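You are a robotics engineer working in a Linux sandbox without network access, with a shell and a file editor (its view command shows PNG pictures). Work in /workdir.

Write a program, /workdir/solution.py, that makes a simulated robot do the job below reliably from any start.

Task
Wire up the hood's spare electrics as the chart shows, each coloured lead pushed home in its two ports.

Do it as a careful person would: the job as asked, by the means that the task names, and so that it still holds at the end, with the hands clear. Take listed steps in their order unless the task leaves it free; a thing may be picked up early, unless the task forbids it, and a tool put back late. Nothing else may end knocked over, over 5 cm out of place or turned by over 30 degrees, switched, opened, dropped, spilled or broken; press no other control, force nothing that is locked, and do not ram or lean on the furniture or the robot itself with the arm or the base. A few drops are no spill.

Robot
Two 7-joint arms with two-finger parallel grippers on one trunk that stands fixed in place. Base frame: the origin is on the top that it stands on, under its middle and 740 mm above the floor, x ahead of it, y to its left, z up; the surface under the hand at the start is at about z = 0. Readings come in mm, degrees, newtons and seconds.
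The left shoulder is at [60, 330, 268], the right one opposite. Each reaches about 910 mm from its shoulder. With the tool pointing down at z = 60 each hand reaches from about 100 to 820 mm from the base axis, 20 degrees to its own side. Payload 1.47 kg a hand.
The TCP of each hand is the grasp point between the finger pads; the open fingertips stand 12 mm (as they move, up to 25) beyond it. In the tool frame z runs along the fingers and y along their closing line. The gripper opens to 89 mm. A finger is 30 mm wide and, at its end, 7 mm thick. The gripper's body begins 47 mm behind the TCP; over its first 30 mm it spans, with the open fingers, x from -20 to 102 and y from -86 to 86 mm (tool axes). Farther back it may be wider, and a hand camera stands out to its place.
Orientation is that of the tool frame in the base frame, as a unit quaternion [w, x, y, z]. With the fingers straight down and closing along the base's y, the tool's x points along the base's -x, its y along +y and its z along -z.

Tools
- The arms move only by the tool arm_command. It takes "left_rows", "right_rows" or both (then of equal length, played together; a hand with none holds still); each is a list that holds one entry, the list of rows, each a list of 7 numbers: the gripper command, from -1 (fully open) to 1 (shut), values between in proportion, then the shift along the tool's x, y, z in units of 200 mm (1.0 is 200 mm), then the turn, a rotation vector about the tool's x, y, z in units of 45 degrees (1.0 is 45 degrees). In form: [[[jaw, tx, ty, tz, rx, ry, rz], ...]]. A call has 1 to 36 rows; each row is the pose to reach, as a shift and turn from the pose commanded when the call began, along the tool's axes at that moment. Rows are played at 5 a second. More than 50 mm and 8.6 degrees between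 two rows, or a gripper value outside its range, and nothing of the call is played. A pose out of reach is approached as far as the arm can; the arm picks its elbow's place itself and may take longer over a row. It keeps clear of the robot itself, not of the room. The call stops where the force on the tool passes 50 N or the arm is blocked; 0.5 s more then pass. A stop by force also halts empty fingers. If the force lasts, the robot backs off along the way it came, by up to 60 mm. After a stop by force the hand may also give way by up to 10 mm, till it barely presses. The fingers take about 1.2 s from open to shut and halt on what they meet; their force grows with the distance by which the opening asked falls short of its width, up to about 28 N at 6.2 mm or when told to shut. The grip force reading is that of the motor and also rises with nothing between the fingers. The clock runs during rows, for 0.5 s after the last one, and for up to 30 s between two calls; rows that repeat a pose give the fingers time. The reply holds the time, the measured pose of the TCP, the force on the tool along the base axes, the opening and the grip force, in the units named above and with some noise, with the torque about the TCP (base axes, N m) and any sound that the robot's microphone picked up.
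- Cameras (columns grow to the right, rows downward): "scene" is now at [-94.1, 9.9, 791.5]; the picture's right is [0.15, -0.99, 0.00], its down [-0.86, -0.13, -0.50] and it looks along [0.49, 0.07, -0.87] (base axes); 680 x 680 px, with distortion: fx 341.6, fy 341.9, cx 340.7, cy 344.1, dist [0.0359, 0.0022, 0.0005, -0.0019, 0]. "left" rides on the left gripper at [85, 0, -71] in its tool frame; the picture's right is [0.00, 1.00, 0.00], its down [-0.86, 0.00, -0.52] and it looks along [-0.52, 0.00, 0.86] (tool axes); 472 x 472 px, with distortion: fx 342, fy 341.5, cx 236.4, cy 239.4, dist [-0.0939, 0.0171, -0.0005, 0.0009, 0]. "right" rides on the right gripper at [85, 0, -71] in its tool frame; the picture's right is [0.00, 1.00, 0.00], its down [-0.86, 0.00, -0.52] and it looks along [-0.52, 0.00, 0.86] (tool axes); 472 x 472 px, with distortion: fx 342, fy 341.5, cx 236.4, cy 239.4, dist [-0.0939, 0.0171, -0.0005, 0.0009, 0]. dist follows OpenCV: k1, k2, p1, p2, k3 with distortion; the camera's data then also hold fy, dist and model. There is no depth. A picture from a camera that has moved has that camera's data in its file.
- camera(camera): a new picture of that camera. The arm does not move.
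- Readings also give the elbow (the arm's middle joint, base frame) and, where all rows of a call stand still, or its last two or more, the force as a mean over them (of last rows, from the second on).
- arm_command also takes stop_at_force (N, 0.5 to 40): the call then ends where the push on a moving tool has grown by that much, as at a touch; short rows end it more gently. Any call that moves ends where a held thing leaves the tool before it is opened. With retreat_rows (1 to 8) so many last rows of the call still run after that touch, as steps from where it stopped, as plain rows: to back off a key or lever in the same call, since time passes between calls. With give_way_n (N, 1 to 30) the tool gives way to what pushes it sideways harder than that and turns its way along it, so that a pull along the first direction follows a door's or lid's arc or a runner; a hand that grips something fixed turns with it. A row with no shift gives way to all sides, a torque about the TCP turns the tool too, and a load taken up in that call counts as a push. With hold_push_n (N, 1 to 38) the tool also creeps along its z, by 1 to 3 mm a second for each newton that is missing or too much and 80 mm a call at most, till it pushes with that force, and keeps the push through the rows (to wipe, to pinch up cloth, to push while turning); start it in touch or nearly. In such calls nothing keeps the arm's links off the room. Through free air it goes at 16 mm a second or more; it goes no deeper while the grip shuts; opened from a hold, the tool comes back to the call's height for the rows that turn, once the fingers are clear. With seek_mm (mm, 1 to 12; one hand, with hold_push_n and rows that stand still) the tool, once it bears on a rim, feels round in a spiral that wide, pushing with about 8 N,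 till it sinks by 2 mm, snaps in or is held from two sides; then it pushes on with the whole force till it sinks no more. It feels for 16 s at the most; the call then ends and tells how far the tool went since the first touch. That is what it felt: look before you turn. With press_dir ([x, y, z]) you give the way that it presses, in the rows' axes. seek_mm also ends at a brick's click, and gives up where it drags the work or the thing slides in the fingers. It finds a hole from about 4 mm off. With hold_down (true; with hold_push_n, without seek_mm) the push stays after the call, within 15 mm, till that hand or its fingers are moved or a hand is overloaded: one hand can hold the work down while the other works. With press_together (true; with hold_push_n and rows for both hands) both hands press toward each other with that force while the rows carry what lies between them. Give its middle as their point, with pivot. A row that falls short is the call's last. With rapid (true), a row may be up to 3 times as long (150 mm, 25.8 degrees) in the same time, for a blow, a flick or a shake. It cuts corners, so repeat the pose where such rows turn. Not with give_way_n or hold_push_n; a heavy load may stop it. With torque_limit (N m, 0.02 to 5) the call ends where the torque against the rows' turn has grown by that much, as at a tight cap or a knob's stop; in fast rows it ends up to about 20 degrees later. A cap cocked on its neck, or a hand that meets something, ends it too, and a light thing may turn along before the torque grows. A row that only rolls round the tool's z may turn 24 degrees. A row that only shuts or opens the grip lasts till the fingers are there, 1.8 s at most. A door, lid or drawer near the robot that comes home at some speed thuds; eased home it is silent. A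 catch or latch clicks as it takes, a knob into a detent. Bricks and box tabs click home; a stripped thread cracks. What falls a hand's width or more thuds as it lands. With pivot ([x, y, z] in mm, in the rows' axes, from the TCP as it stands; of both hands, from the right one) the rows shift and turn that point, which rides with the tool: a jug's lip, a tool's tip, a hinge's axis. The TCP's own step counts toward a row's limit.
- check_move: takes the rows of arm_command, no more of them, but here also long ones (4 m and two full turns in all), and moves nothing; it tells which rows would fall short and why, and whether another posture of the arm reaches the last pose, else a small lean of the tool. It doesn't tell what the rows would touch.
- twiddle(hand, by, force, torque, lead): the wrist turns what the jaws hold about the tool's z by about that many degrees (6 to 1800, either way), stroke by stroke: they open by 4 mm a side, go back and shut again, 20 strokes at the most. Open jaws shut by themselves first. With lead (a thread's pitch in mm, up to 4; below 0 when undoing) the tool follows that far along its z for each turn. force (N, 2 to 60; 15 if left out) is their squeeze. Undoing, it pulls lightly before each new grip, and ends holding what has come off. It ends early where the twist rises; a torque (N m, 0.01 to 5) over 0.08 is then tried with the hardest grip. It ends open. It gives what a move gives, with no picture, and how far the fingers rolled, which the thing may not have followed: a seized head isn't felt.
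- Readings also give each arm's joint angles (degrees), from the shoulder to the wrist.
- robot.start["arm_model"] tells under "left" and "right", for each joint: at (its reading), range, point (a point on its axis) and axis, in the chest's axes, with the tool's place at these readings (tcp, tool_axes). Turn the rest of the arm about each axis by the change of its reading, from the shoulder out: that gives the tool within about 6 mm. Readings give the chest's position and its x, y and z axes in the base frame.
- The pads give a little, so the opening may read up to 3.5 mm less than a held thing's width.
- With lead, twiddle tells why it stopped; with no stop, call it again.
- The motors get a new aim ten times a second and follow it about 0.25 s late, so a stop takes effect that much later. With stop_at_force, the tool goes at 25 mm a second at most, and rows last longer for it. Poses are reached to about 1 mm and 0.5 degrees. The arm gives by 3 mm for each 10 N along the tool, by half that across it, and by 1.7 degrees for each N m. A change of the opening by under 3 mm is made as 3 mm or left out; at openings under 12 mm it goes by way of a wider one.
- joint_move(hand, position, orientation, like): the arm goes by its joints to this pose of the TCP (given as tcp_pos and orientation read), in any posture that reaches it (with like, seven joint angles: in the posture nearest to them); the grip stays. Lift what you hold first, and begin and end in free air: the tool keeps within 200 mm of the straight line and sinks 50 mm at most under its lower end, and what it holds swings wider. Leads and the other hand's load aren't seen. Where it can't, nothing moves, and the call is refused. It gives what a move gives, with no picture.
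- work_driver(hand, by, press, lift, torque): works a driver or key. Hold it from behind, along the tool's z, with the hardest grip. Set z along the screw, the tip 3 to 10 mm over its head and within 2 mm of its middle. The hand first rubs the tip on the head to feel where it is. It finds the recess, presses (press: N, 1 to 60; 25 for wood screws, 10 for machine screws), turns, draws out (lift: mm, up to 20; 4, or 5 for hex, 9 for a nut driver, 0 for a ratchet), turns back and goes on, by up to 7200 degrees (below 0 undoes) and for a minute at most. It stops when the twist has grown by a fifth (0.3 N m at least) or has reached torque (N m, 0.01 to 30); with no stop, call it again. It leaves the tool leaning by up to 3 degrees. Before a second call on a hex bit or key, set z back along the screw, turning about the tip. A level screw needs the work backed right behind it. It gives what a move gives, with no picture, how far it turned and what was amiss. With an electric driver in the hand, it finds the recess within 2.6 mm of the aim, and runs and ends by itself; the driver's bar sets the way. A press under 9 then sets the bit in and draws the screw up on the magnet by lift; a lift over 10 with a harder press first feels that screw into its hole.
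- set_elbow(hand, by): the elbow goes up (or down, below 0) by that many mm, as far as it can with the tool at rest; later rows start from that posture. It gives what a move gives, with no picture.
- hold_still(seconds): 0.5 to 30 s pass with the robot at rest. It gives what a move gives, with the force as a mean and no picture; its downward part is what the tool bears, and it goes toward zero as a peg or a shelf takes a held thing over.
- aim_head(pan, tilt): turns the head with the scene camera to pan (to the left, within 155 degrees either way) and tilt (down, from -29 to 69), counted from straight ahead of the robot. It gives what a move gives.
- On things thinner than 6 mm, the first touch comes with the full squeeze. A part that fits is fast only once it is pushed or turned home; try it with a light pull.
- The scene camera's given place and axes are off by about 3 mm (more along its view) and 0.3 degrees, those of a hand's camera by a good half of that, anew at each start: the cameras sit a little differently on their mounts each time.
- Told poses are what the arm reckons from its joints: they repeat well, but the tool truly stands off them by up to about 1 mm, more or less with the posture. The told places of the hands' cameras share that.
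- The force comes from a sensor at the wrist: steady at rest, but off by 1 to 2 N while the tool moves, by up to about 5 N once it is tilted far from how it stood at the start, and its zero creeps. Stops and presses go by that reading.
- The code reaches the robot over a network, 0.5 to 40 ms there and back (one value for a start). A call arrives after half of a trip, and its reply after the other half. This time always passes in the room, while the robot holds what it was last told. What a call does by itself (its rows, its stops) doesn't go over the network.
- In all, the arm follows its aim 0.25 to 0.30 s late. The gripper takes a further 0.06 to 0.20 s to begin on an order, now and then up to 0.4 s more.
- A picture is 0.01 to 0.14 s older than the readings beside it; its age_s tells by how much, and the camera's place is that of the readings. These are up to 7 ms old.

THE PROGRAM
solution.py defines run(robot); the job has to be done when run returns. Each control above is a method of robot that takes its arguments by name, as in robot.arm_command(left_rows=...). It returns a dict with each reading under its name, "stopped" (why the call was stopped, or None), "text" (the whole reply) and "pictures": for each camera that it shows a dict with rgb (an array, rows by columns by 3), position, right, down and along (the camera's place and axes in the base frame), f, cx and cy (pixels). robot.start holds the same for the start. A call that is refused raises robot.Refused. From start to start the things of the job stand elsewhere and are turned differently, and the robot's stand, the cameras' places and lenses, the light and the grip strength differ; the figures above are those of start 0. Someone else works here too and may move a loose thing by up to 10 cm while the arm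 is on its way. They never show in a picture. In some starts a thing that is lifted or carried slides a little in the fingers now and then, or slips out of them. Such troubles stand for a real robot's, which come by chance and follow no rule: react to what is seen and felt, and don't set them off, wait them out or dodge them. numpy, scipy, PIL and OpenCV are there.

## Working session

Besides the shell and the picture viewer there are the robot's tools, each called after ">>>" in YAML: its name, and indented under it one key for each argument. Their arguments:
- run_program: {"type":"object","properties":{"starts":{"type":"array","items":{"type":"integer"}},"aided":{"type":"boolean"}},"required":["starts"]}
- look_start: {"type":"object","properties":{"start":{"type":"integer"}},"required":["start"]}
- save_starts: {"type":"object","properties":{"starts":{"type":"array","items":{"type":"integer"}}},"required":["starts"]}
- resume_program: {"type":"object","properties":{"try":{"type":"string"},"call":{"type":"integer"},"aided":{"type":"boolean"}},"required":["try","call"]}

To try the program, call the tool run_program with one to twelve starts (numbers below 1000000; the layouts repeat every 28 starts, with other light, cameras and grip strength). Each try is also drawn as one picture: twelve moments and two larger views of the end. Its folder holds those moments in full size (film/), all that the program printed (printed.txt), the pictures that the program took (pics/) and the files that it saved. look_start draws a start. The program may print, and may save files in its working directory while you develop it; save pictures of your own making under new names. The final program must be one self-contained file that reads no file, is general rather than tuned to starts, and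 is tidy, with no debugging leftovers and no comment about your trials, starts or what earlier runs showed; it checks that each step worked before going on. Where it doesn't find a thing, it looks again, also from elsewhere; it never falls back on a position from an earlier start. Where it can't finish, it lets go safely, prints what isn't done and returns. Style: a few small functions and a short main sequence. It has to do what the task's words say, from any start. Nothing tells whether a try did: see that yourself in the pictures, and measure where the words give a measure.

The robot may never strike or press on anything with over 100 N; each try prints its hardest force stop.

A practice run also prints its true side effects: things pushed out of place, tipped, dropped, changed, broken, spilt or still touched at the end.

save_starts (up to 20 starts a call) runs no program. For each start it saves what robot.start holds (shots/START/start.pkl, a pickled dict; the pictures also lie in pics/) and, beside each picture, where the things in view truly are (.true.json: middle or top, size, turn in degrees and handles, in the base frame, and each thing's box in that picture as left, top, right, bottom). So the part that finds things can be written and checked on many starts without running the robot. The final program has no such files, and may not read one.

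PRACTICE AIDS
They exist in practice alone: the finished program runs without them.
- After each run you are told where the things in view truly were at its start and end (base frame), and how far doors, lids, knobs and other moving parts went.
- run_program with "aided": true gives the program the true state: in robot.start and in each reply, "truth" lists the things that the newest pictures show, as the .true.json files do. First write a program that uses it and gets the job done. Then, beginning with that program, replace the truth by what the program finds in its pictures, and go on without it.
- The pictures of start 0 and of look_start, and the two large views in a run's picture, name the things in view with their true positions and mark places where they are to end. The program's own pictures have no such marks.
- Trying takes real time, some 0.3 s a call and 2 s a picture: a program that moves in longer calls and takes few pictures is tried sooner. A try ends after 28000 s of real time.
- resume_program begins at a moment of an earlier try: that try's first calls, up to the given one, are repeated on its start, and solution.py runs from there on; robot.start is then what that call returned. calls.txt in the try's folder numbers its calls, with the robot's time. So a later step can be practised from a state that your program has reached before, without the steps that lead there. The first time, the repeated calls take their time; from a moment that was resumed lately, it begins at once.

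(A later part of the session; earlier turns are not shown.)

View /workdir/v/a.png

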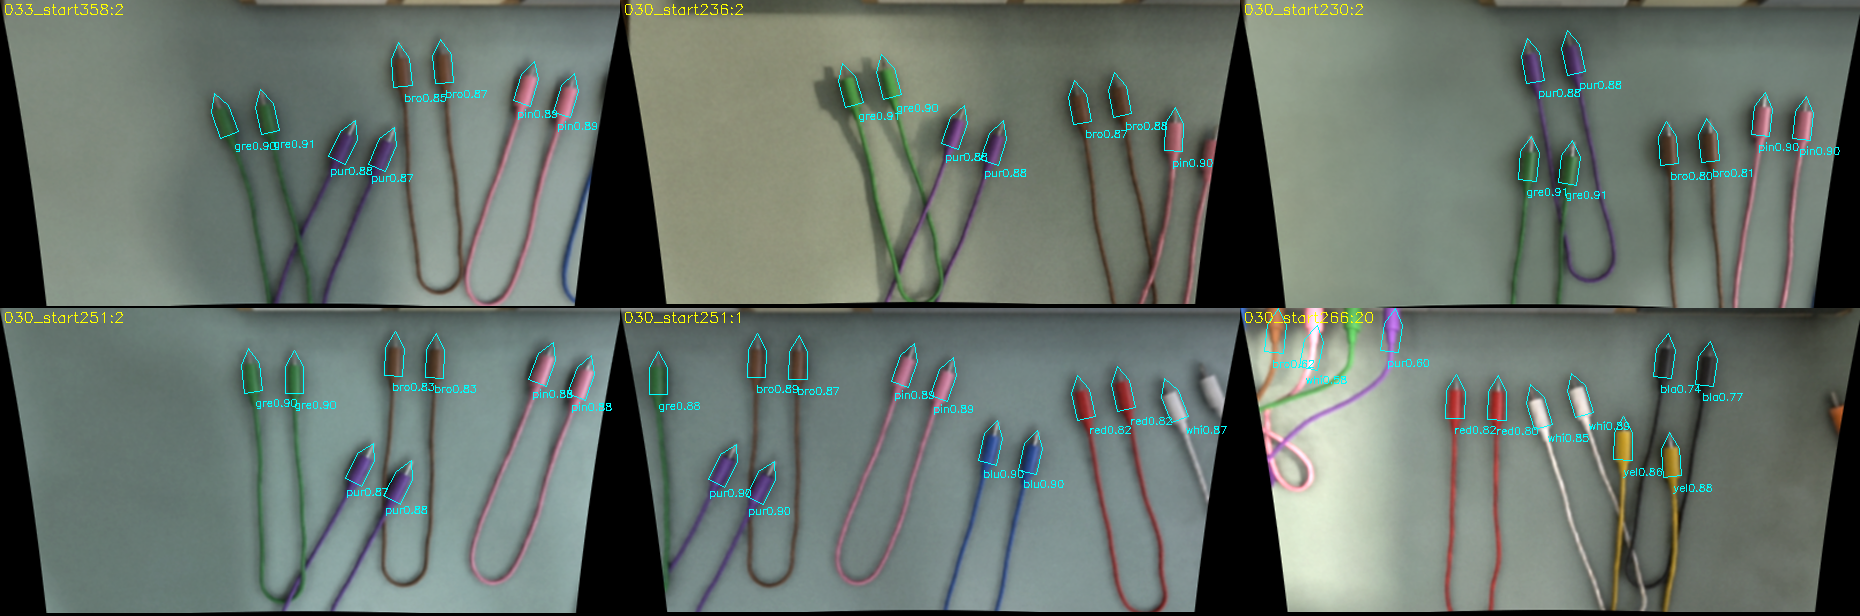

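```bash
cd /workdir && wc -l core.py && awk 'length>120' core.py | wc -l && ls runs | tail -15
```

```text
1076 core.py
0
032_start329
032_start334
032_start335
033_start338
033_start340
033_start342
033_start344
033_start345
033_start349
033_start350
033_start354
033_start355
033_start358
033_start359
033_start361
```

```bash
cd /workdir && sed -n 1,380p core.py
```

```text
"""Wires the hood's units as their chart shows. Lengths are in mm, angles in degrees, forces in N."""
from collections import namedtuple
from itertools import combinations, islice, permutations, product

import cv2
import numpy as np
from numpy.linalg import norm
from scipy import optimize
from scipy.spatial.transform import Rotation

# The board of units, measured ahead of its face and left of the switch unit's middle.
PORTS = np.r_[360, 330, 300, 235, 205, 135:-136:-30, -205:-326:-30].astype(float)
PORT_Z, BOX_TOP, BENCH = 42., 72., 600.
MAT, WOOD = (100, 117, 108), (115, 88, 55)
TOPS = [(0, 85, -350, 385, (70, 62, 52)), (0, 85, 275, 385, (190, 190, 188)),
        (48, 73, 331, 372, (165, 38, 35)), (0, 85, 179, 261, (175, 172, 138)),
        (0, 85, -160, 160, (115, 118, 130)), (42, 79, -99, 100, (180, 180, 175)),
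        (0, 85, -350, -180, (48, 50, 54))]

# Each lead's colour as the chart prints it, and its tone (see tone) against the mat.
INKS = dict(green=(70, 130, 80), purple=(100, 60, 150), brown=(115, 85, 65), pink=(235, 150, 185),
            blue=(50, 90, 175), red=(195, 45, 50), white=(235, 235, 235), yellow=(235, 205, 60),
            black=(45, 45, 48), orange=(230, 125, 55))
TONES = dict(green=(-.18, -.39, -.37), purple=(-.12, .4, .59), brown=(-.36, .36, -.21), pink=(.25, .49, .17),
             blue=(-.17, -.27, .48), red=(-.31, 1., .02), white=(.5, .12, .04), yellow=(.02, .26, -.98),
             black=(-.8, .09, .04), orange=(-.18, .61, -.62))
NEUTRAL, SURE, DOUBTFUL = ('white', 'black'), .6, .48
PLUG_RADIUS, PLUG_HALF, CORD_RADIUS, LEAD_LENGTH, FLUSH, TILTS = 6., 12., 1.6, 400., 1.4, (-14., 19.)

# The hand: the open finger's outline (tool x, z), its working opening and the TCP's working heights.
FINGER = np.array([(-14.3, -24), (-14.3, 10.4), (14.2, 10.4), (25.7, -.9), (25.7, -25)])
OUTLINE = np.array([(18, 45), (18, -45), (-30, 60), (-30, -60), (-105, 45), (-105, -45)])
OPENING, GRIP_BACK = 22., 9.
TOUCH_Z, GRIP_Z, SKIM_Z, CARRY_Z, CLEAR_Z, LOOK_Z, SURVEY_Z, HANG_Z = 25.2, 28.5, 38., 92., 170., 180., 270., 430.
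UP, ARM_BASES = np.array([0., 0., 1.]), np.array([(60., 330., 0.), (60., -330., 0.)])

# A loose plug as it was seen, and a way to take hold of a lead: where the fingers shut, the half width of what is
# there, how high over the mat they stay, from how far behind they come, and how the tool is turned and tilted.
Plug = namedtuple('Plug', 'middle yaw score tilt', defaults=(0,))
Hold = namedtuple('Hold', 'grip radius clearance run_up flip tilt', defaults=(0, 0, 0))


class Stuck(Exception):
    """A step that could not be done."""


# ---------------------------------------------------------------- geometry

def first(items):
    return items[0]


def heading(yaw):
    return np.array([np.cos(np.radians(yaw)), np.sin(np.radians(yaw)), 0.])


def bearing(vector):
    return np.degrees(np.arctan2(vector[1], vector[0]))


def wrap(angle):
    return (angle + 180) % 360 - 180


class Frame:
    """Level axes on the bench: ahead along yaw, left and up."""

    def __init__(self, origin, yaw):
        self.origin, self.yaw = np.array([origin[0], origin[1], 0.]), yaw
        self.axes = np.array([heading(yaw), heading(yaw + 90), UP])

    def at(self, ahead, left=0., up=0.):
        return self.origin + np.stack(np.broadcast_arrays(ahead, left, up), -1) @ self.axes

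    def local(self, point):
        return (point - self.origin) @ self.axes.T

    def pose(self, ahead, left, up, pitch=0.):
        """The tool there, fingers down and pitched forward, its camera behind it."""
        return self.at(ahead, left, up), Rotation.from_euler('ZY', [self.yaw, 180 - pitch], degrees=True)


def at_height(pose, up):
    return np.r_[pose[0][:2], up], pose[1]


def raised(pose):
    return at_height(pose, max(pose[0][2], CLEAR_Z))


def swung(pose, pivot, turn):
    turn = Rotation.from_rotvec(turn, degrees=True)
    return pivot + turn.apply(pose[0] - pivot), turn * pose[1]


def steps_along(start, path, pace):
    """The poses of a path, cut into steps that the arm takes in one row each."""
    steps = []
    for (p, r), (goal, facing) in zip([start, *path], path):
        turn = (r.inv() * facing).as_rotvec()
        count = int(max(norm(goal - p) / pace, np.degrees(norm(turn)) / 8.4)) + 1
        steps += [(p + k * (goal - p), r * Rotation.from_rotvec(k * turn)) for k in np.arange(1, count + 1) / count]
    return steps


def polish(misfit, start, steps):
    simplex = start + np.eye(len(start) + 1, len(start), -1) * steps
    return optimize.minimize(misfit, start, method='Nelder-Mead',
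                             options=dict(initial_simplex=simplex, xatol=.05, fatol=1e-4))


# ---------------------------------------------------------------- pictures

def camera_axes(pic):
    return np.array([pic['right'], pic['down'], pic['along']])


def project(pic, points):
    x, y, z = np.moveaxis((points - pic['position']) @ camera_axes(pic).T, -1, 0)
    z = np.maximum(z, .4 * np.hypot(x, y) + 1e-6)
    x, y = x / z, y / z
    k1, k2, p1, p2, k3 = pic['dist']
    r2 = x * x + y * y
    gain = 1 + r2 * (k1 + r2 * (k2 + r2 * k3))
    return np.stack([pic['cx'] + pic['f'] * (x * gain + 2 * p1 * x * y + p2 * (r2 + 2 * x * x)),
                     pic['cy'] + pic['fy'] * (y * gain + 2 * p2 * x * y + p1 * (r2 + 2 * y * y))], -1)


def sample(pic, image, points, outside=np.nan):
    """What an image taken like pic shows at a grid of points in the room."""
    pixels = project(pic, points).astype(np.float32)
    return cv2.remap(image, pixels[..., 0], pixels[..., 1], cv2.INTER_LINEAR, borderValue=(outside,) * 4)


def soften(image, width):
    return cv2.GaussianBlur(image, (0, 0), width)


def log_colour(rgb):
    return np.log(np.asarray(rgb, np.float32) + 12)


def tone(rgb, ground):
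    """Lightness, redness and blueness of a colour against the ground that it lies on."""
    r, g, b = np.moveaxis(np.log((rgb / ground + .1) / 1.1), -1, 0)
    return np.stack([(r + g + b) / 3, r - g, b - g], -1).astype(np.float32)


def camera_error(pic, position, rotation, width):
    """How far a hand camera sits off its told place, in its own axes, from the open fingers' outline."""
    edge = np.diff(FINGER, axis=0)[:, None]
    along = FINGER[:-1, None] + np.linspace(.2, .8, 15)[:, None] * edge
    outward = edge[..., ::-1] * (-1, 1) / norm(edge, axis=-1, keepdims=True)
    xz = np.array([along + outward, along - outward]).reshape(2, -1, 2)
    points = np.concatenate([np.insert(xz, 1, y, -1) for y in (width / 2, -width / 2)], 1)
    points = position + points @ rotation.as_matrix().T

    def misfit(error):
        outside, inside = sample(pic, grey, points - error @ camera_axes(pic))
        return np.nanmean(inside - outside)

    error = np.zeros(3)
    for blur in (4, 1.2):
        grey = soften(log_colour(pic['rgb']).mean(-1), blur)
        error = polish(misfit, error, 1).x
    return error


# ---------------------------------------------------------------- the board and its chart

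def board_model():
    """Points on the units' tops and faces and on the mat before them, with their colours."""
    rows = [(a, BOX_TOP) for a in range(2, 85, 4)] + [(0, z) for z in range(16, 70, 8)]
    rows += [(-3, 9)] + [(a, 0) for a in range(-26, -10, 4)]
    ahead, left, up = points = np.array([np.broadcast_arrays(a, np.arange(-368., 405, 4), z)
                                         for a, z in rows]).swapaxes(0, 1)
    colours = np.where(up[..., None] == 9, WOOD, MAT)
    for near, far, rightmost, leftmost, colour in TOPS:
        colours[(ahead >= near) & (ahead < far) & (left >= rightmost) & (left < leftmost) & (up > 12)] = colour
    return points, log_colour(colours)


def match_board(pic):
    """The board's frame in a picture of the head camera, and how well the board matches there."""
    def detail(image):
        image = image + 2 * (image - image.mean(-1, keepdims=True))
        return image - cv2.blur(image, (41, 41))

    def rough(yaw):
        turned = Frame((0, 0), yaw)
        view = detail(sample(pic, image, turned.at(ahead, left, BOX_TOP), 4.5))
        match = cv2.matchTemplate(view, model[points[2, :, 0] == BOX_TOP], cv2.TM_CCOEFF_NORMED)
        _, score, _, (j, i) = cv2.minMaxLoc(match)
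        return score, *turned.at(ahead[i, j] - points[0, 0, 0], left[i, j] - points[1, 0, 0])[:2], yaw

    def misfit(x):
        view = detail(sample(pic, image, Frame(x, x[2]).at(*points), 4.5))
        return -np.corrcoef(view.ravel(), model.ravel())[0, 1]

    points, colours = board_model()
    model, image = detail(colours), log_colour(pic['rgb'])
    ahead, left = np.mgrid[100:800:4., -800:800:4.]
    fit = polish(misfit, np.array(max(map(rough, np.arange(-90, 90, 3.)))[1:]), (12, 8, 2))
    return Frame(fit.x, fit.x[2]), -fit.fun


def dark_spots(pic):
    """How much each pixel is like the middle of a small hole."""
    narrow = cv2.morphologyEx(soften(log_colour(pic['rgb']).mean(-1), 1), cv2.MORPH_BLACKHAT, np.ones((15, 15)))
    return np.tanh(8 * (soften(narrow, 2) - soften(narrow, 4)))


def match_ports(board, pics, shift, turn):
    """The board's frame, within a shift and a turn, that fits the row of port holes, and the share that fit."""
    def moved(x):
        return Frame(board.at(x[0], x[1]), board.yaw + np.clip(x[2], -turn, turn))

    def holes(x):
        points = moved(x).at(0, PORTS[None], PORT_Z)
        return np.concatenate([sample(pic, dark, points)[0] for pic, dark in zip(pics, spots)])

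    def misfit(x):
        return -np.nansum(holes(x))

    spots = [dark_spots(pic) for pic in pics]
    guesses = np.mgrid[-shift:shift + 1:2, -shift:shift + 1:2, -turn:turn + .1:.5].reshape(3, -1).T
    best = min((polish(misfit, guess, (1, 1, .2)).x for guess in sorted(guesses, key=misfit)[:16]), key=misfit)
    seen = holes(best)
    return moved(best), np.mean(seen[np.isfinite(seen)] > .25)


def match_chart(pic, board):
    """Each colour's two ports, from the coloured dots under the chart's port names; None if unclear."""
    def reading(row, start, scale):
        cost = unlike[row, np.round(start + scale * (PORTS[0] - PORTS)).astype(int)]
        colours = optimize.linear_sum_assignment(cost.repeat(2, 1))[1] // 2
        return cost[:, colours].trace(), colours, cost[:, colours]

    height, left = np.mgrid[30:-50:-1., 290:-290:-1.]
    view = sample(pic, pic['rgb'], board.at(218 + .342 * height, left, 275 + .94 * height), 0)
    paper = cv2.morphologyEx(cv2.blur(view, (3, 3)), cv2.MORPH_CLOSE, np.ones((41, 41))) + 1.
    ink = tone(cv2.blur(view, (3, 7)), paper)
    unlike = norm((ink[:, :, None] - tone(np.array(list(INKS.values())), 235.)) * (.7, 1, 1), axis=-1)
    _, colours, cost = min((reading(row, start, scale) for row in range(10, 70, 3) for start in range(30, 190)
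                            for scale in np.linspace(.525, .545, 5)), key=first)
    dearer = cost - cost.diagonal()[:, None]
    if (dearer + dearer.T)[colours[:, None] != colours].min() > .1:
        return {name: list(PORTS[colours == k]) for k, name in enumerate(INKS)}


# ---------------------------------------------------------------- the leads on the mat

def mat_colour(rgb, known):
    """The bare mat's colour at every place of a view, under the light that falls there."""
    hue = tone(rgb, np.median(rgb[known], 0) + 1.)[..., 1:]
    plain = cv2.erode(np.float32(known & (norm(hue, axis=-1) < .25)), np.ones((3, 3)))[..., None]
    filled = soften(rgb * plain, 12) / (soften(plain, 12)[..., None] + 1e-9)
    return cv2.medianBlur(np.where(plain > 0, rgb, filled).astype(np.uint8), 41) + 1.


def lead_shares(rgb, mat):
    """For every pixel, how likely it shows each lead and not the mat, a shadow or another lead's fringe."""
    tones = np.array(list(TONES.values()))
    ratios = 1.1 * np.exp(tones @ np.linalg.inv([[1 / 3, 1, 0], [1 / 3, -1, -1], [1 / 3, 0, 1]])) - .1
    expected = np.float32(mat[:, :, None] * ratios)
    expected = tone(expected / np.maximum(expected.max(-1, keepdims=True) / 255, 1), mat[:, :, None])
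    expected = np.insert(expected, len(TONES), (-.15, 0, 0), 2)
    shading = [.35 if name in NEUTRAL else .15 for name in TONES] + [.25]
    seen = tone(rgb, mat)[:, :, None]
    off = seen - expected
    off[..., 0] = .35 * np.maximum(abs(off[..., 0]) - shading, 0)
    odds = np.exp(-45 * norm(off, axis=-1) / (.7 + norm(expected[..., 1:], axis=-1)))
    shares = np.float32(odds / odds.sum(-1, keepdims=True))[..., :-1]
    around = soften(shares * norm(seen * np.float32((.5, 1, 1)), axis=-1) ** 2, 1.5)
    return shares * (around == around.max(-1, keepdims=True))


class TopView:
    """A hand camera's picture laid flat at a height, a pixel to the millimetre, and sorted by colour."""

    def __init__(self, pic, board, height=PLUG_RADIUS):
        self.board, self.eye, self.height = board, board.local(pic['position']), height
        rays = [(x, y, 1) for x in (-.72, .72) for y in (-.74, .08)] @ camera_axes(pic) @ board.axes.T
        corners = (self.eye + rays * (height - self.eye[2]) / rays[:, 2:])[:, :2]
        self.corner = corners.min(0)
        ahead, left = np.indices(np.ptp(corners, axis=0).astype(int)) + self.corner[:, None, None]
        points = board.at(ahead, left, height)
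        column, row = np.moveaxis(project(pic, points), -1, 0)
        self.known = ((abs(row - 132) < 130) & (abs(column - 235.5) < 233) & (abs(left) < BENCH)
                      & ((ahead < -8 - height / 14) | (abs(left - 17) > 390)))
        self.rgb = sample(pic, soften(pic['rgb'], .7), points, 0)
        shares = lead_shares(self.rgb, mat_colour(self.rgb, self.known)) * self.known[..., None]
        self.leads, self.things = dict(zip(TONES, np.moveaxis(shares, -1, 0).copy())), shares.sum(-1)

    def cells(self, points):
        """The rows and columns at which points on or above the view's plane appear."""
        rays = self.board.local(points) - self.eye
        return self.eye[:2] + rays[..., :2] * np.maximum((self.height - self.eye[2]) / rays[..., 2:], 1) - self.corner

    def at(self, image, points, outside=0.):
        cells = np.float32(self.cells(points))
        return cv2.remap(image, cells[..., 1], cells[..., 0], cv2.INTER_LINEAR, borderValue=outside)

    def shows(self, points):
        return self.at(np.float32(self.known), points).min() > .5

    def lead(self, colour):
        """The shares of one colour, filled in where other cords pass over it."""
        bridged = cv2.morphologyEx(self.leads[colour], cv2.MORPH_CLOSE, np.ones((11, 11)))
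        return soften(np.minimum(bridged, self.leads[colour] + cv2.dilate(self.things - self.leads[colour], None)), .8)

    def likeness(self, image, frame, front=18):
        """How well a plug lying in this frame, seen from its cord up to front, explains an image."""
        along, across = np.mgrid[-34.:front, -10:11.]
        beyond = abs(across) - np.interp(along, [-24, -23, -13, -12, 12, 13], [1.6, 2.6, 4.3, 6, 6, -9])
        seen = self.at(image, frame.at(along, across))
        return seen[beyond <= 0].mean() - seen[beyond > 1].mean()

    def plugs(self, colour, ports=()):
        """The plugs of a colour that are wholly in view and not in these ports, the clearest first."""
        def misfit(x):
            return -self.likeness(image, Frame(x, x[2]))

        image, found = self.lead(colour), []
        for port in ports:
            self.draw(image, self.board.at([0, -28], port, PORT_Z), 17, 0)
        blobs = cv2.blur(image, (9, 9)) - cv2.blur(image, (31, 31))
        for _ in range(6):
            _, strength, _, cell = cv2.minMaxLoc(blobs)
            if strength < .3:
                break
            spot = self.board.at(*(self.corner + cell[::-1]))
            guesses = (np.r_[(spot + shift * heading(yaw))[:2], yaw]
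                       for yaw in range(0, 360, 10) for shift in range(-12, 13, 4))
            fit = polish(misfit, min(guesses, key=misfit), (2, 2, 5))
            plug = Plug(np.r_[fit.x[:2], 0], wrap(fit.x[2]), -fit.fun)
            cv2.circle(blobs, cell, 12, 0, -1)
            found += [plug] * int(plug.score > DOUBTFUL)
        found.sort(key=lambda plug: -plug.score)
        return [plug for k, plug in enumerate(found) if self.shows(Frame(*plug[:2]).at(*np.mgrid[-30:11:10, -3:4:6]))
                and not any(np.all(abs(Frame(*other[:2]).local(plug.middle)[:2]) < (30, 9)) for other in found[:k])]

    def stretches(self, colour):
        """Frames along a lead wherever it lies fairly straight, single or doubled, each with its half width there."""
        cells = np.argwhere(self.leads[colour] > .4)
        for cell in cells[::40]:
            offsets = cells - cell
            (thin, long), axes = np.linalg.eigh(np.cov(offsets[norm(offsets, axis=1) < 28].T, bias=True))
            across, along = (offsets @ axes).T
            low, high = np.percentile(across[(abs(along) < 19) & (abs(across) < 15)], (2, 98))
            if long > 2 * thin + 50:
                middle = self.board.at(*(self.corner + cell + axes[:, 0] * (low + high) / 2))
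                yield Frame(middle, self.board.yaw + bearing(axes[:, 1])), max((high - low) / 2, CORD_RADIUS)

    def draw(self, image, line, width, value):
        cv2.polylines(image, [np.int32(self.cells(np.array(line))[:, ::-1].round())], False, value, width)

    def area(self, image, frame, back, front, width, up=0.):
        """How much of an image lies in a strip along a frame."""
        return self.at(image, frame.at(*np.mgrid[-back:front, -width:width + 1.], up)).sum()

    def crowding(self, colour, hold, wired):
        """The area of other things in the fingers' way. On a plug they stay above the cords that lie on the mat."""
        on_plug, away, over = hold.clearance > CORD_RADIUS, np.ones_like(self.things), np.zeros_like(self.things)
        for ends, width in ([-45, 0], 9), ([-3 if on_plug else -20, 26], int(2 * hold.radius + 6)):
            self.draw(away, hold.grip.at(ends), width, 0)
            self.draw(over, hold.grip.at(ends), width // 3, 1)
        rest = {name: share * np.maximum(away, over * (name != colour)) for name, share in self.leads.items()}
        things = sum(rest.values()) + np.float32(~self.known) / 15
        hanging = sum((rest[name] for name in wired), things * over)
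        plugs = away * cv2.morphologyEx(self.things, cv2.MORPH_OPEN, np.ones((8, 8)))
        landing, width = Frame(hold.grip.at(-hold.run_up), hold.grip.yaw), 14 + hold.radius
        above = max(self.area(hanging, landing, 17, 20, width, up) for up in (0, 24, PORT_Z))
        below = self.area(plugs + hanging / 8 if on_plug else things, hold.grip, 17, 20, width)
        return above * (.5 if hold.run_up else 1) + below

    def gap(self, colour, port):
        """How far a plug of this colour stands out of a port; infinite if it is not in it."""
        def fit(gap, side):
            return self.likeness(image, Frame(self.board.at(-PLUG_HALF - gap, port + side), self.board.yaw), -2)
```

```bash
cd /workdir && sed -n 380,730p core.py
```

```text
            return self.likeness(image, Frame(self.board.at(-PLUG_HALF - gap, port + side), self.board.yaw), -2)

        image = self.lead(colour)
        score, gap = max((fit(gap, side), gap) for gap in np.arange(-4, 14, .25) for side in range(-3, 4))
        return gap if score > .35 else np.inf


# ---------------------------------------------------------------- the arms

class Arm:
    """An arm's kinematics, to try out postures before the arm takes them."""

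    def __init__(self, model, chest):
        self.rest, (self.low, self.high) = np.radians(model['at']), np.radians(model['range']).T
        self.points, self.tcp = np.add(model['point'], chest), np.add(model['tcp'], chest)
        self.base, self.axes = self.points[0], model['axis'] / norm(model['axis'], axis=1, keepdims=True)
        self.tool = np.transpose(model['tool_axes'])

    def forward(self, angles):
        """The tool's place and axes, and each joint's place and axis."""
        turned, shift, joints = np.eye(3), np.zeros(3), []
        turns = Rotation.from_rotvec(self.axes * (angles - self.rest)[:, None]).as_matrix()
        for point, axis, turn in zip(self.points, self.axes, turns):
            joints.append((turned @ point + shift, turned @ axis))
            shift, turned = shift + turned @ (point - turn @ point), turned @ turn
        return turned @ self.tcp + shift, turned @ self.tool, *np.swapaxes(joints, 0, 1)

    def pose(self, angles):
        tcp, tool, _, _ = self.forward(angles)
        return tcp, Rotation.from_matrix(tool)

    def azimuth(self, point):
        """The first joint's angle that turns the arm toward a point."""
        return bearing(point - self.base) * self.axes[0, 2]

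    def follow(self, angles, poses, ease=(1,) * 7):
        """The postures that take the tool through poses with the least joint motion; None if out of reach."""
        postures = []
        for goal, facing in poses:
            for _ in range(30):
                tcp, tool, places, axes = self.forward(angles)
                error = np.r_[goal - tcp, 300 * Rotation.from_matrix(facing.as_matrix() @ tool.T).as_rotvec()]
                if norm(error) < 1:
                    break
                jacobian, free = np.vstack([np.cross(axes, tcp - places).T, 300 * axes.T]), np.array(ease, float)
                for _ in range(2):
                    moving = jacobian * free
                    change = free * (moving.T @ np.linalg.solve(moving @ moving.T + 30 * np.eye(6), error))
                    free *= (angles + change > self.low) & (angles + change < self.high)
                angles = np.clip(angles + change / max(1, 3 * abs(change).max()), self.low, self.high)
            else:
                return None
            postures.append(angles)
        return postures

    def postures(self, pose):
        """Upright postures for a pose: the wrist straight or folded over, and wound either way."""
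        azimuth = self.azimuth(pose[0])
        for twist, bend in ((0, 50), (168, -50), (-168, -50)):
            _, tool, _, axes = self.forward(np.radians([azimuth, 10, 0, 120, twist, bend, 0]))
            roll = wrap((bearing(pose[1].apply((0, 1, 0))) - bearing(tool[:, 1])) * np.sign(axes[6, 2]))
            for winding in (roll - 360, roll, roll + 360):
                if abs(winding) < 210:
                    seed = np.radians([azimuth, 10, 0, 120, twist, bend, np.clip(winding, -170, 170)])
                    yield from self.follow(seed, [pose], (1, 1, .4, 1, .3, 1, 1)) or []

    def strain(self, postures, board):
        """How awkward postures are: above 1, the arm comes too near the wall, the chart, the robot or a joint's end."""
        tcp, tool, places, _ = map(np.array, zip(*map(self.forward, postures)))
        elbow = places[:, 3]
        parts = np.array([*np.linspace(elbow, places[:, 5], 4), places[:, 6], tcp, tcp + tool @ (70, 0, -70)])
        radii = np.array([105, 90, 75, 65, 55, 30, 40])[:, None]
        ahead, left, up = np.moveaxis(board.local(parts), -1, 0)
        pole, other, own = (norm((parts - self.base * side)[..., :2], axis=-1) for side in (0, (1, -1, 1), 1))
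        gaps = [np.array([np.maximum(110 + .36 * up - ahead, abs(left) - 300), pole - 25, other - 80]) - radii,
                left + BENCH - np.array([110, 115, 120, 125, 90, 60, 60])[:, None],
                left[0] + BENCH - np.interp(up[0], (490, 525), (140, 110)),
                own[-2:] - 112, np.where(ahead[-2] > 5, up[-2] - 150, 60),
                ((171, 167) - np.degrees(np.abs(postures)[:, [3, 6]])) * (6, 3), (np.degrees(postures)[:, 5] + 89) * 8]
        sideways = np.cross(UP, tcp - self.base)
        swing = abs(np.sum((elbow - self.base) * sideways, -1)) / norm(sideways, axis=-1)
        return max(1 - min(map(np.min, gaps)) / 60, swing.max() / 290)


def folded(posture):
    return abs(posture[4]) > np.pi / 2


def with_wrist(posture, azimuth, shoulder, elbow, bend):
    """An upright posture whose wrist is folded and wound as in another."""
    twist, bend = (168 * np.sign(posture[4]), -bend) if folded(posture) else (0, bend)
    return np.r_[np.radians([azimuth, shoulder, 0, elbow, twist, bend]), np.clip(posture[6], -2.5, 2.5)]


class Hand:
    """One arm with its gripper and camera, working at a board."""

    def __init__(self, robot, side, board):
        self.robot, self.side, self.board, self.opening = robot, side, board, OPENING
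        self.sign = 1 if side == 'left' else -1
        self.arm = Arm(robot.start['arm_model'][side], robot.start['chest position'])
        self.read(robot.start)
        self.camera_error = camera_error(robot.start['pictures'][side], *self.pose, self.width)

    def read(self, reply, aim=None):
        """Take in a reply and note the pose that later rows count from; tells whether the tool got to its aim."""
        position, orientation, angles, force, self.width = (reply[f'{self.side}_{name}'] for name in (
            'tcp_pos', 'orientation', 'joint angles', 'wrist_force', 'gripper_width'))
        self.angles, self.heard = np.radians(angles), reply['text'].partition('heard:')[2].partition('\n')[0]
        self.pose = np.array(position), Rotation.from_quat(np.roll(orientation, -1))
        off = norm(self.pose[0] - aim[0]) if aim else np.inf
        there = off < 16 and not reply['stopped'] and 'commanded pose' not in reply['text']
        self.aim = aim if there and (off < 2 or norm(force) > 6) else self.pose
        return there

    def rows(self, poses):
        origin, back = self.aim[0], self.aim[1].inv()
        return {self.side + '_rows': [[np.r_[1 - self.opening / 44.7, back.apply(p - origin) / 200,
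                                             (back * r).as_rotvec(degrees=True) / 45].tolist() for p, r in poses]]}

    def move(self, *path, opening=None, pace=45, **options):
        """Go straight from pose to pose; tells whether the last one was reached."""
        self.opening = self.opening if opening is None else opening
        steps = steps_along(self.aim, path or [self.aim], pace)
        calls = [steps[k:k + 36] for k in range(0, len(steps), 36)]
        return all(self.read(self.robot.arm_command(**self.rows(call), **options), call[-1]) for call in calls)

    def feel(self, *path, force, pace):
        """Go from pose to pose until something resists; tells whether the last one was reached."""
        return self.move(*path, pace=pace, stop_at_force=force)

    def carry(self, *path):
        """Take what is held along a path, unless its cord catches; tells whether it got there."""
        return self.feel(*path, force=10, pace=10)

    def seek(self, reach):
        """Feel round for a hole ahead, this far to each side, and push into it."""
        self.move(self.pose)
        self.read(self.robot.arm_command(**self.rows([self.aim]), hold_push_n=26, seek_mm=reach, press_dir=[-1, 0, 0]))

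    def rise(self):
        if self.aim[0][2] < CLEAR_Z - 10:
            self.move(raised(self.aim))

    def way_to(self, posture):
        """A clear way to a posture, or None. A wrist swings wide as it is rewound, so it does that in the open."""
        def clear(way):
            between = np.linspace([self.angles, *way[:-1]], way, 7)[1:].reshape(-1, 7)[1:]
            return self.arm.strain(between, self.board) < 1

        azimuth = self.arm.azimuth(self.board.at(-130, 180 * self.sign))
        direct = [[posture]] * int(np.all(abs(posture - self.angles)[[4, 6]] < (1.5, 3.5)))
        detours = [[with_wrist(q, azimuth + turn, *((-7, 117, 72) if folded(q) else (-38, 141, 77)))
                    for q in (self.angles, posture)] + [posture] for turn in (0, -10, -20, 10)]
        return next(filter(clear, direct + detours), None)

    def plan(self, *path):
        """The ways to postures from which the arm can go down a path and up again, the easiest first."""
        choices, top = [], raised(path[0])
        for posture in self.arm.postures(top):
            along = self.arm.follow(posture, steps_along(top, [*path, raised(path[-1])], 45))
            strain = self.arm.strain(along, self.board) if along else np.inf
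            way = strain < 1 and self.way_to(posture)
            if way:
                choices.append((strain + .2 * len(way), way))
        return [way for _, way in sorted(choices, key=first)]

    def go(self, way):
        """Go by the joints from posture to posture; tells whether the last one was reached."""
        for posture in way:
            pose = self.arm.pose(posture)
            try:
                reply = self.robot.joint_move(hand=self.side, position=pose[0].tolist(),
                                              orientation=np.roll(pose[1].as_quat(), 1).tolist(),
                                              like=np.degrees(posture).tolist())
            except self.robot.Refused:
                return False
            if not self.read(reply, pose):
                return False
        return True

    def travel(self, *path):
        """Go through free air to above a path's first pose, in a posture that suits the whole path."""
        self.rise()
        return any(self.go(way) and 'fall short' not in self.robot.check_move(**self.rows(path))['text']
                   for rank in range(3) for way in self.plan(*path)[rank:rank + 1])

    def park(self):
        """Draw the hand in, high over its base, where the other arm can pass under it."""
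        self.rise()
        self.go([with_wrist(self.angles, 0, -45, 98, 88)])

    def picture(self, pose):
        """Settle at a pose near by and take a picture."""
        self.move(pose)
        pic = dict(self.robot.camera(camera=self.side)['pictures'][self.side])
        pic['position'] = pic['position'] + self.camera_error @ camera_axes(pic)
        return pic

    def grasp(self, path, radius=PLUG_RADIUS, least=PLUG_RADIUS):
        """Come down along a path and shut; unless something of a radius between these is held, let go."""
        if self.move(at_height(path[0], path[0][0][2] + 42), opening=2 * radius + 10):
            self.feel(*path, force=6, pace=4)
        if np.all(abs(self.aim[0] - path[-1][0]) < (4, 4, 3)):
            self.move(opening=0)
        return self.holds(radius, least) or self.let_go()

    def holds(self, radius=PLUG_RADIUS, least=PLUG_RADIUS):
        return not self.opening and 2 * least - 2.5 < self.width < 2 * radius + 1.3

    def let_go(self):
        """Ease off, open the fingers, draw back from the board's face and rise."""
        back = np.clip(self.board.local(self.pose[0])[0] + 30, 0, 12)
        self.move(self.pose)
        self.move(opening=max(self.opening or self.width + 8, OPENING))
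        if back:
            self.move((self.aim[0] - back * self.board.axes[0], self.aim[1]), pace=6)
        self.move(at_height(self.aim, max(self.aim[0][2], CARRY_Z + 15)), pace=20)
        self.rise()

    def set_down(self, *path):
        """Carry what is held along a path, as far as it goes easily, and lay it on the mat."""
        if path and self.holds(OPENING, CORD_RADIUS):
            self.carry(*path)
        if self.holds(OPENING, CORD_RADIUS):
            self.feel(at_height(self.aim, GRIP_Z + 1), force=6, pace=4)
        self.let_go()


# ---------------------------------------------------------------- handling one plug

def body_hold(plug, run_up=0):
    grip = Frame(plug.middle - GRIP_BACK * heading(plug.yaw), plug.yaw)
    return Hold(grip, PLUG_RADIUS, GRIP_Z - TOUCH_Z, run_up, tilt=plug.tilt)


def loose_holds(view, colour, plug):
    """Holds anywhere along a lead, facing a plug of it or away from that."""
    for grip, radius in view.stretches(colour):
        grip = Frame(grip.origin, grip.yaw + 180 * (grip.local(plug.middle + 30 * heading(plug.yaw))[0] < 0))
        yield from (Hold(grip, radius, CORD_RADIUS / 2, flip=flip) for flip in (0, 180))


def poses(frame, flip, *stations):
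    """The tool at stations (ahead, up) on a frame's axis."""
    return tuple(Frame(frame.at(ahead), frame.yaw + flip).pose(0, 0, up) for ahead, up in stations)


def way_in(hold):
    """Down behind whatever hangs over a plug, forward just above it, which pushes those cords aside, and down."""
    level = poses(hold.grip, hold.flip, (-hold.run_up, SKIM_Z), (0, SKIM_Z), (0, TOUCH_Z + hold.clearance))
    low_end = hold.grip.at(GRIP_BACK + PLUG_HALF * np.sign(hold.tilt), 0, PLUG_RADIUS)
    return tuple(swung(pose, low_end, hold.tilt * hold.grip.axes[1]) for pose in level)


def way_out(hold):
    """Back the same way, on until the plug's tip is clear of those cords, and up."""
    back = -hold.run_up - 15
    return poses(hold.grip, hold.flip, (back + 13, GRIP_Z + 4), (back, GRIP_Z + 15), (back, CARRY_Z))


def hoist(place, up, flip=0):
    """With one end of a lead: so high that the other end hangs free over a place, and down till that touches."""
    over = Frame(place.at(40), place.yaw + flip)
    return tuple(over.pose(0, 0, z, 0 if flip else 25) for z in (up, min(up, HANG_Z)))


def way_to_lay(hold, near, far, up):
    """Up and down again, so that a lead's far plug comes to lie at one place and then its near plug at another."""
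    return *way_out(hold), *hoist(far, up, hold.flip), *poses(near, hold.flip, (-40, SKIM_Z + 8))


def port_pose(board, port, gap, grip_z=GRIP_Z):
    """The tool, holding a plug taken at this height a gap short of home. Beside an arm's base it leans away."""
    upright = board.pose(-gap - PLUG_HALF - GRIP_BACK, port, PORT_Z + grip_z - PLUG_RADIUS)
    bases = board.local(ARM_BASES) - (0, port, 0)
    lean = np.interp(norm(bases, axis=1), (115, 190), (20, 0)) @ np.sign(bases[:, 1])
    return swung(upright, board.at(0, port, PORT_Z), lean * board.axes[0])


def way_to_port(board, port, grip_z=GRIP_Z):
    """Over the finished cords, down before a port, up to it, and as far in as a push may go."""
    over = at_height(port_pose(board, port, 34), CARRY_Z + 28)
    return over, *(port_pose(board, port, gap, grip_z) for gap in (26, 20, -7))


def route(hold, board, port):
    return way_in(hold) + way_out(hold) + way_to_port(board, port)


def pick_up(hand, hold):
    """Take a plug, press it on the mat and lift it; gives the tool's height for it lying flat, or None."""
    if hand.grasp(way_in(hold)):
        hand.feel(at_height(hand.aim, TOUCH_Z - 6), force=13, pace=1.5)
        grip_z = GRIP_Z + min(hand.pose[0][2] - way_in(hold)[-1][0][2], .5)
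        if not hand.holds():
            return hand.let_go()
        if hand.carry(*way_out(hold)) and hand.holds():
            return grip_z
        hand.set_down()


def take_at_port(hand, port, gap):
    """Take hold of the plug in a port: from above or, as when a cord lies across it, from behind."""
    return any(hand.grasp([port_pose(hand.board, port, gap + back, GRIP_Z - 2) for back in way])
               for way in ((0,), (26, 0)))


def press_again(hand, port, gap):
    """Take hold of a plug that stands a gap out of its port and push it in; tells whether there was one."""
    if take_at_port(hand, port, gap + 1):
        hand.feel(port_pose(hand.board, port, -12, GRIP_Z - 2), force=26, pace=2)
        return True
    return False


def push_home(hand, port, grip_z, reach):
    """Push the held plug into a port, feeling this far for the hole if need be; tells whether it snapped in."""
    hand.feel(port_pose(hand.board, port, 4, grip_z), force=9, pace=2)
    for _ in range(2):
        if hand.holds() and hand.board.local(hand.pose[0])[0] > -21 - GRIP_BACK:
            hand.feel(port_pose(hand.board, port, -10, grip_z), force=26, pace=2)
        if hand.holds() and 'snap' not in hand.heard:
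            hand.seek(reach)
        if 'snap' in hand.heard:
            return True
    return False


def deliver(hand, port, grip_z, reach):
    """Carry the held plug to a port and push it home; failing that, lay it down again. Tells whether it is home."""
    origin, approach = hand.aim, way_to_port(hand.board, port, grip_z)[:-1]
    if hand.carry(*approach) and hand.holds():
        snapped = push_home(hand, port, grip_z, reach)
        if not snapped and hand.board.local(hand.pose[0])[0] > -10 - GRIP_BACK:
            hand.let_go()
            snapped = press_again(hand, port, 3) and 'snap' in hand.heard
        if snapped:
            hand.let_go()
            return True
        if not hand.opening:
            hand.move(approach[1], pace=8)
    hand.set_down(at_height(hand.aim, CARRY_Z + 28), at_height(origin, CARRY_Z))
    return False


# ---------------------------------------------------------------- the job

def find_board(robot):
    pic = robot.start['pictures']['scene']
    for pan, tilt in ((0, 55), (30, 55), (-30, 55), (None, None)):
```

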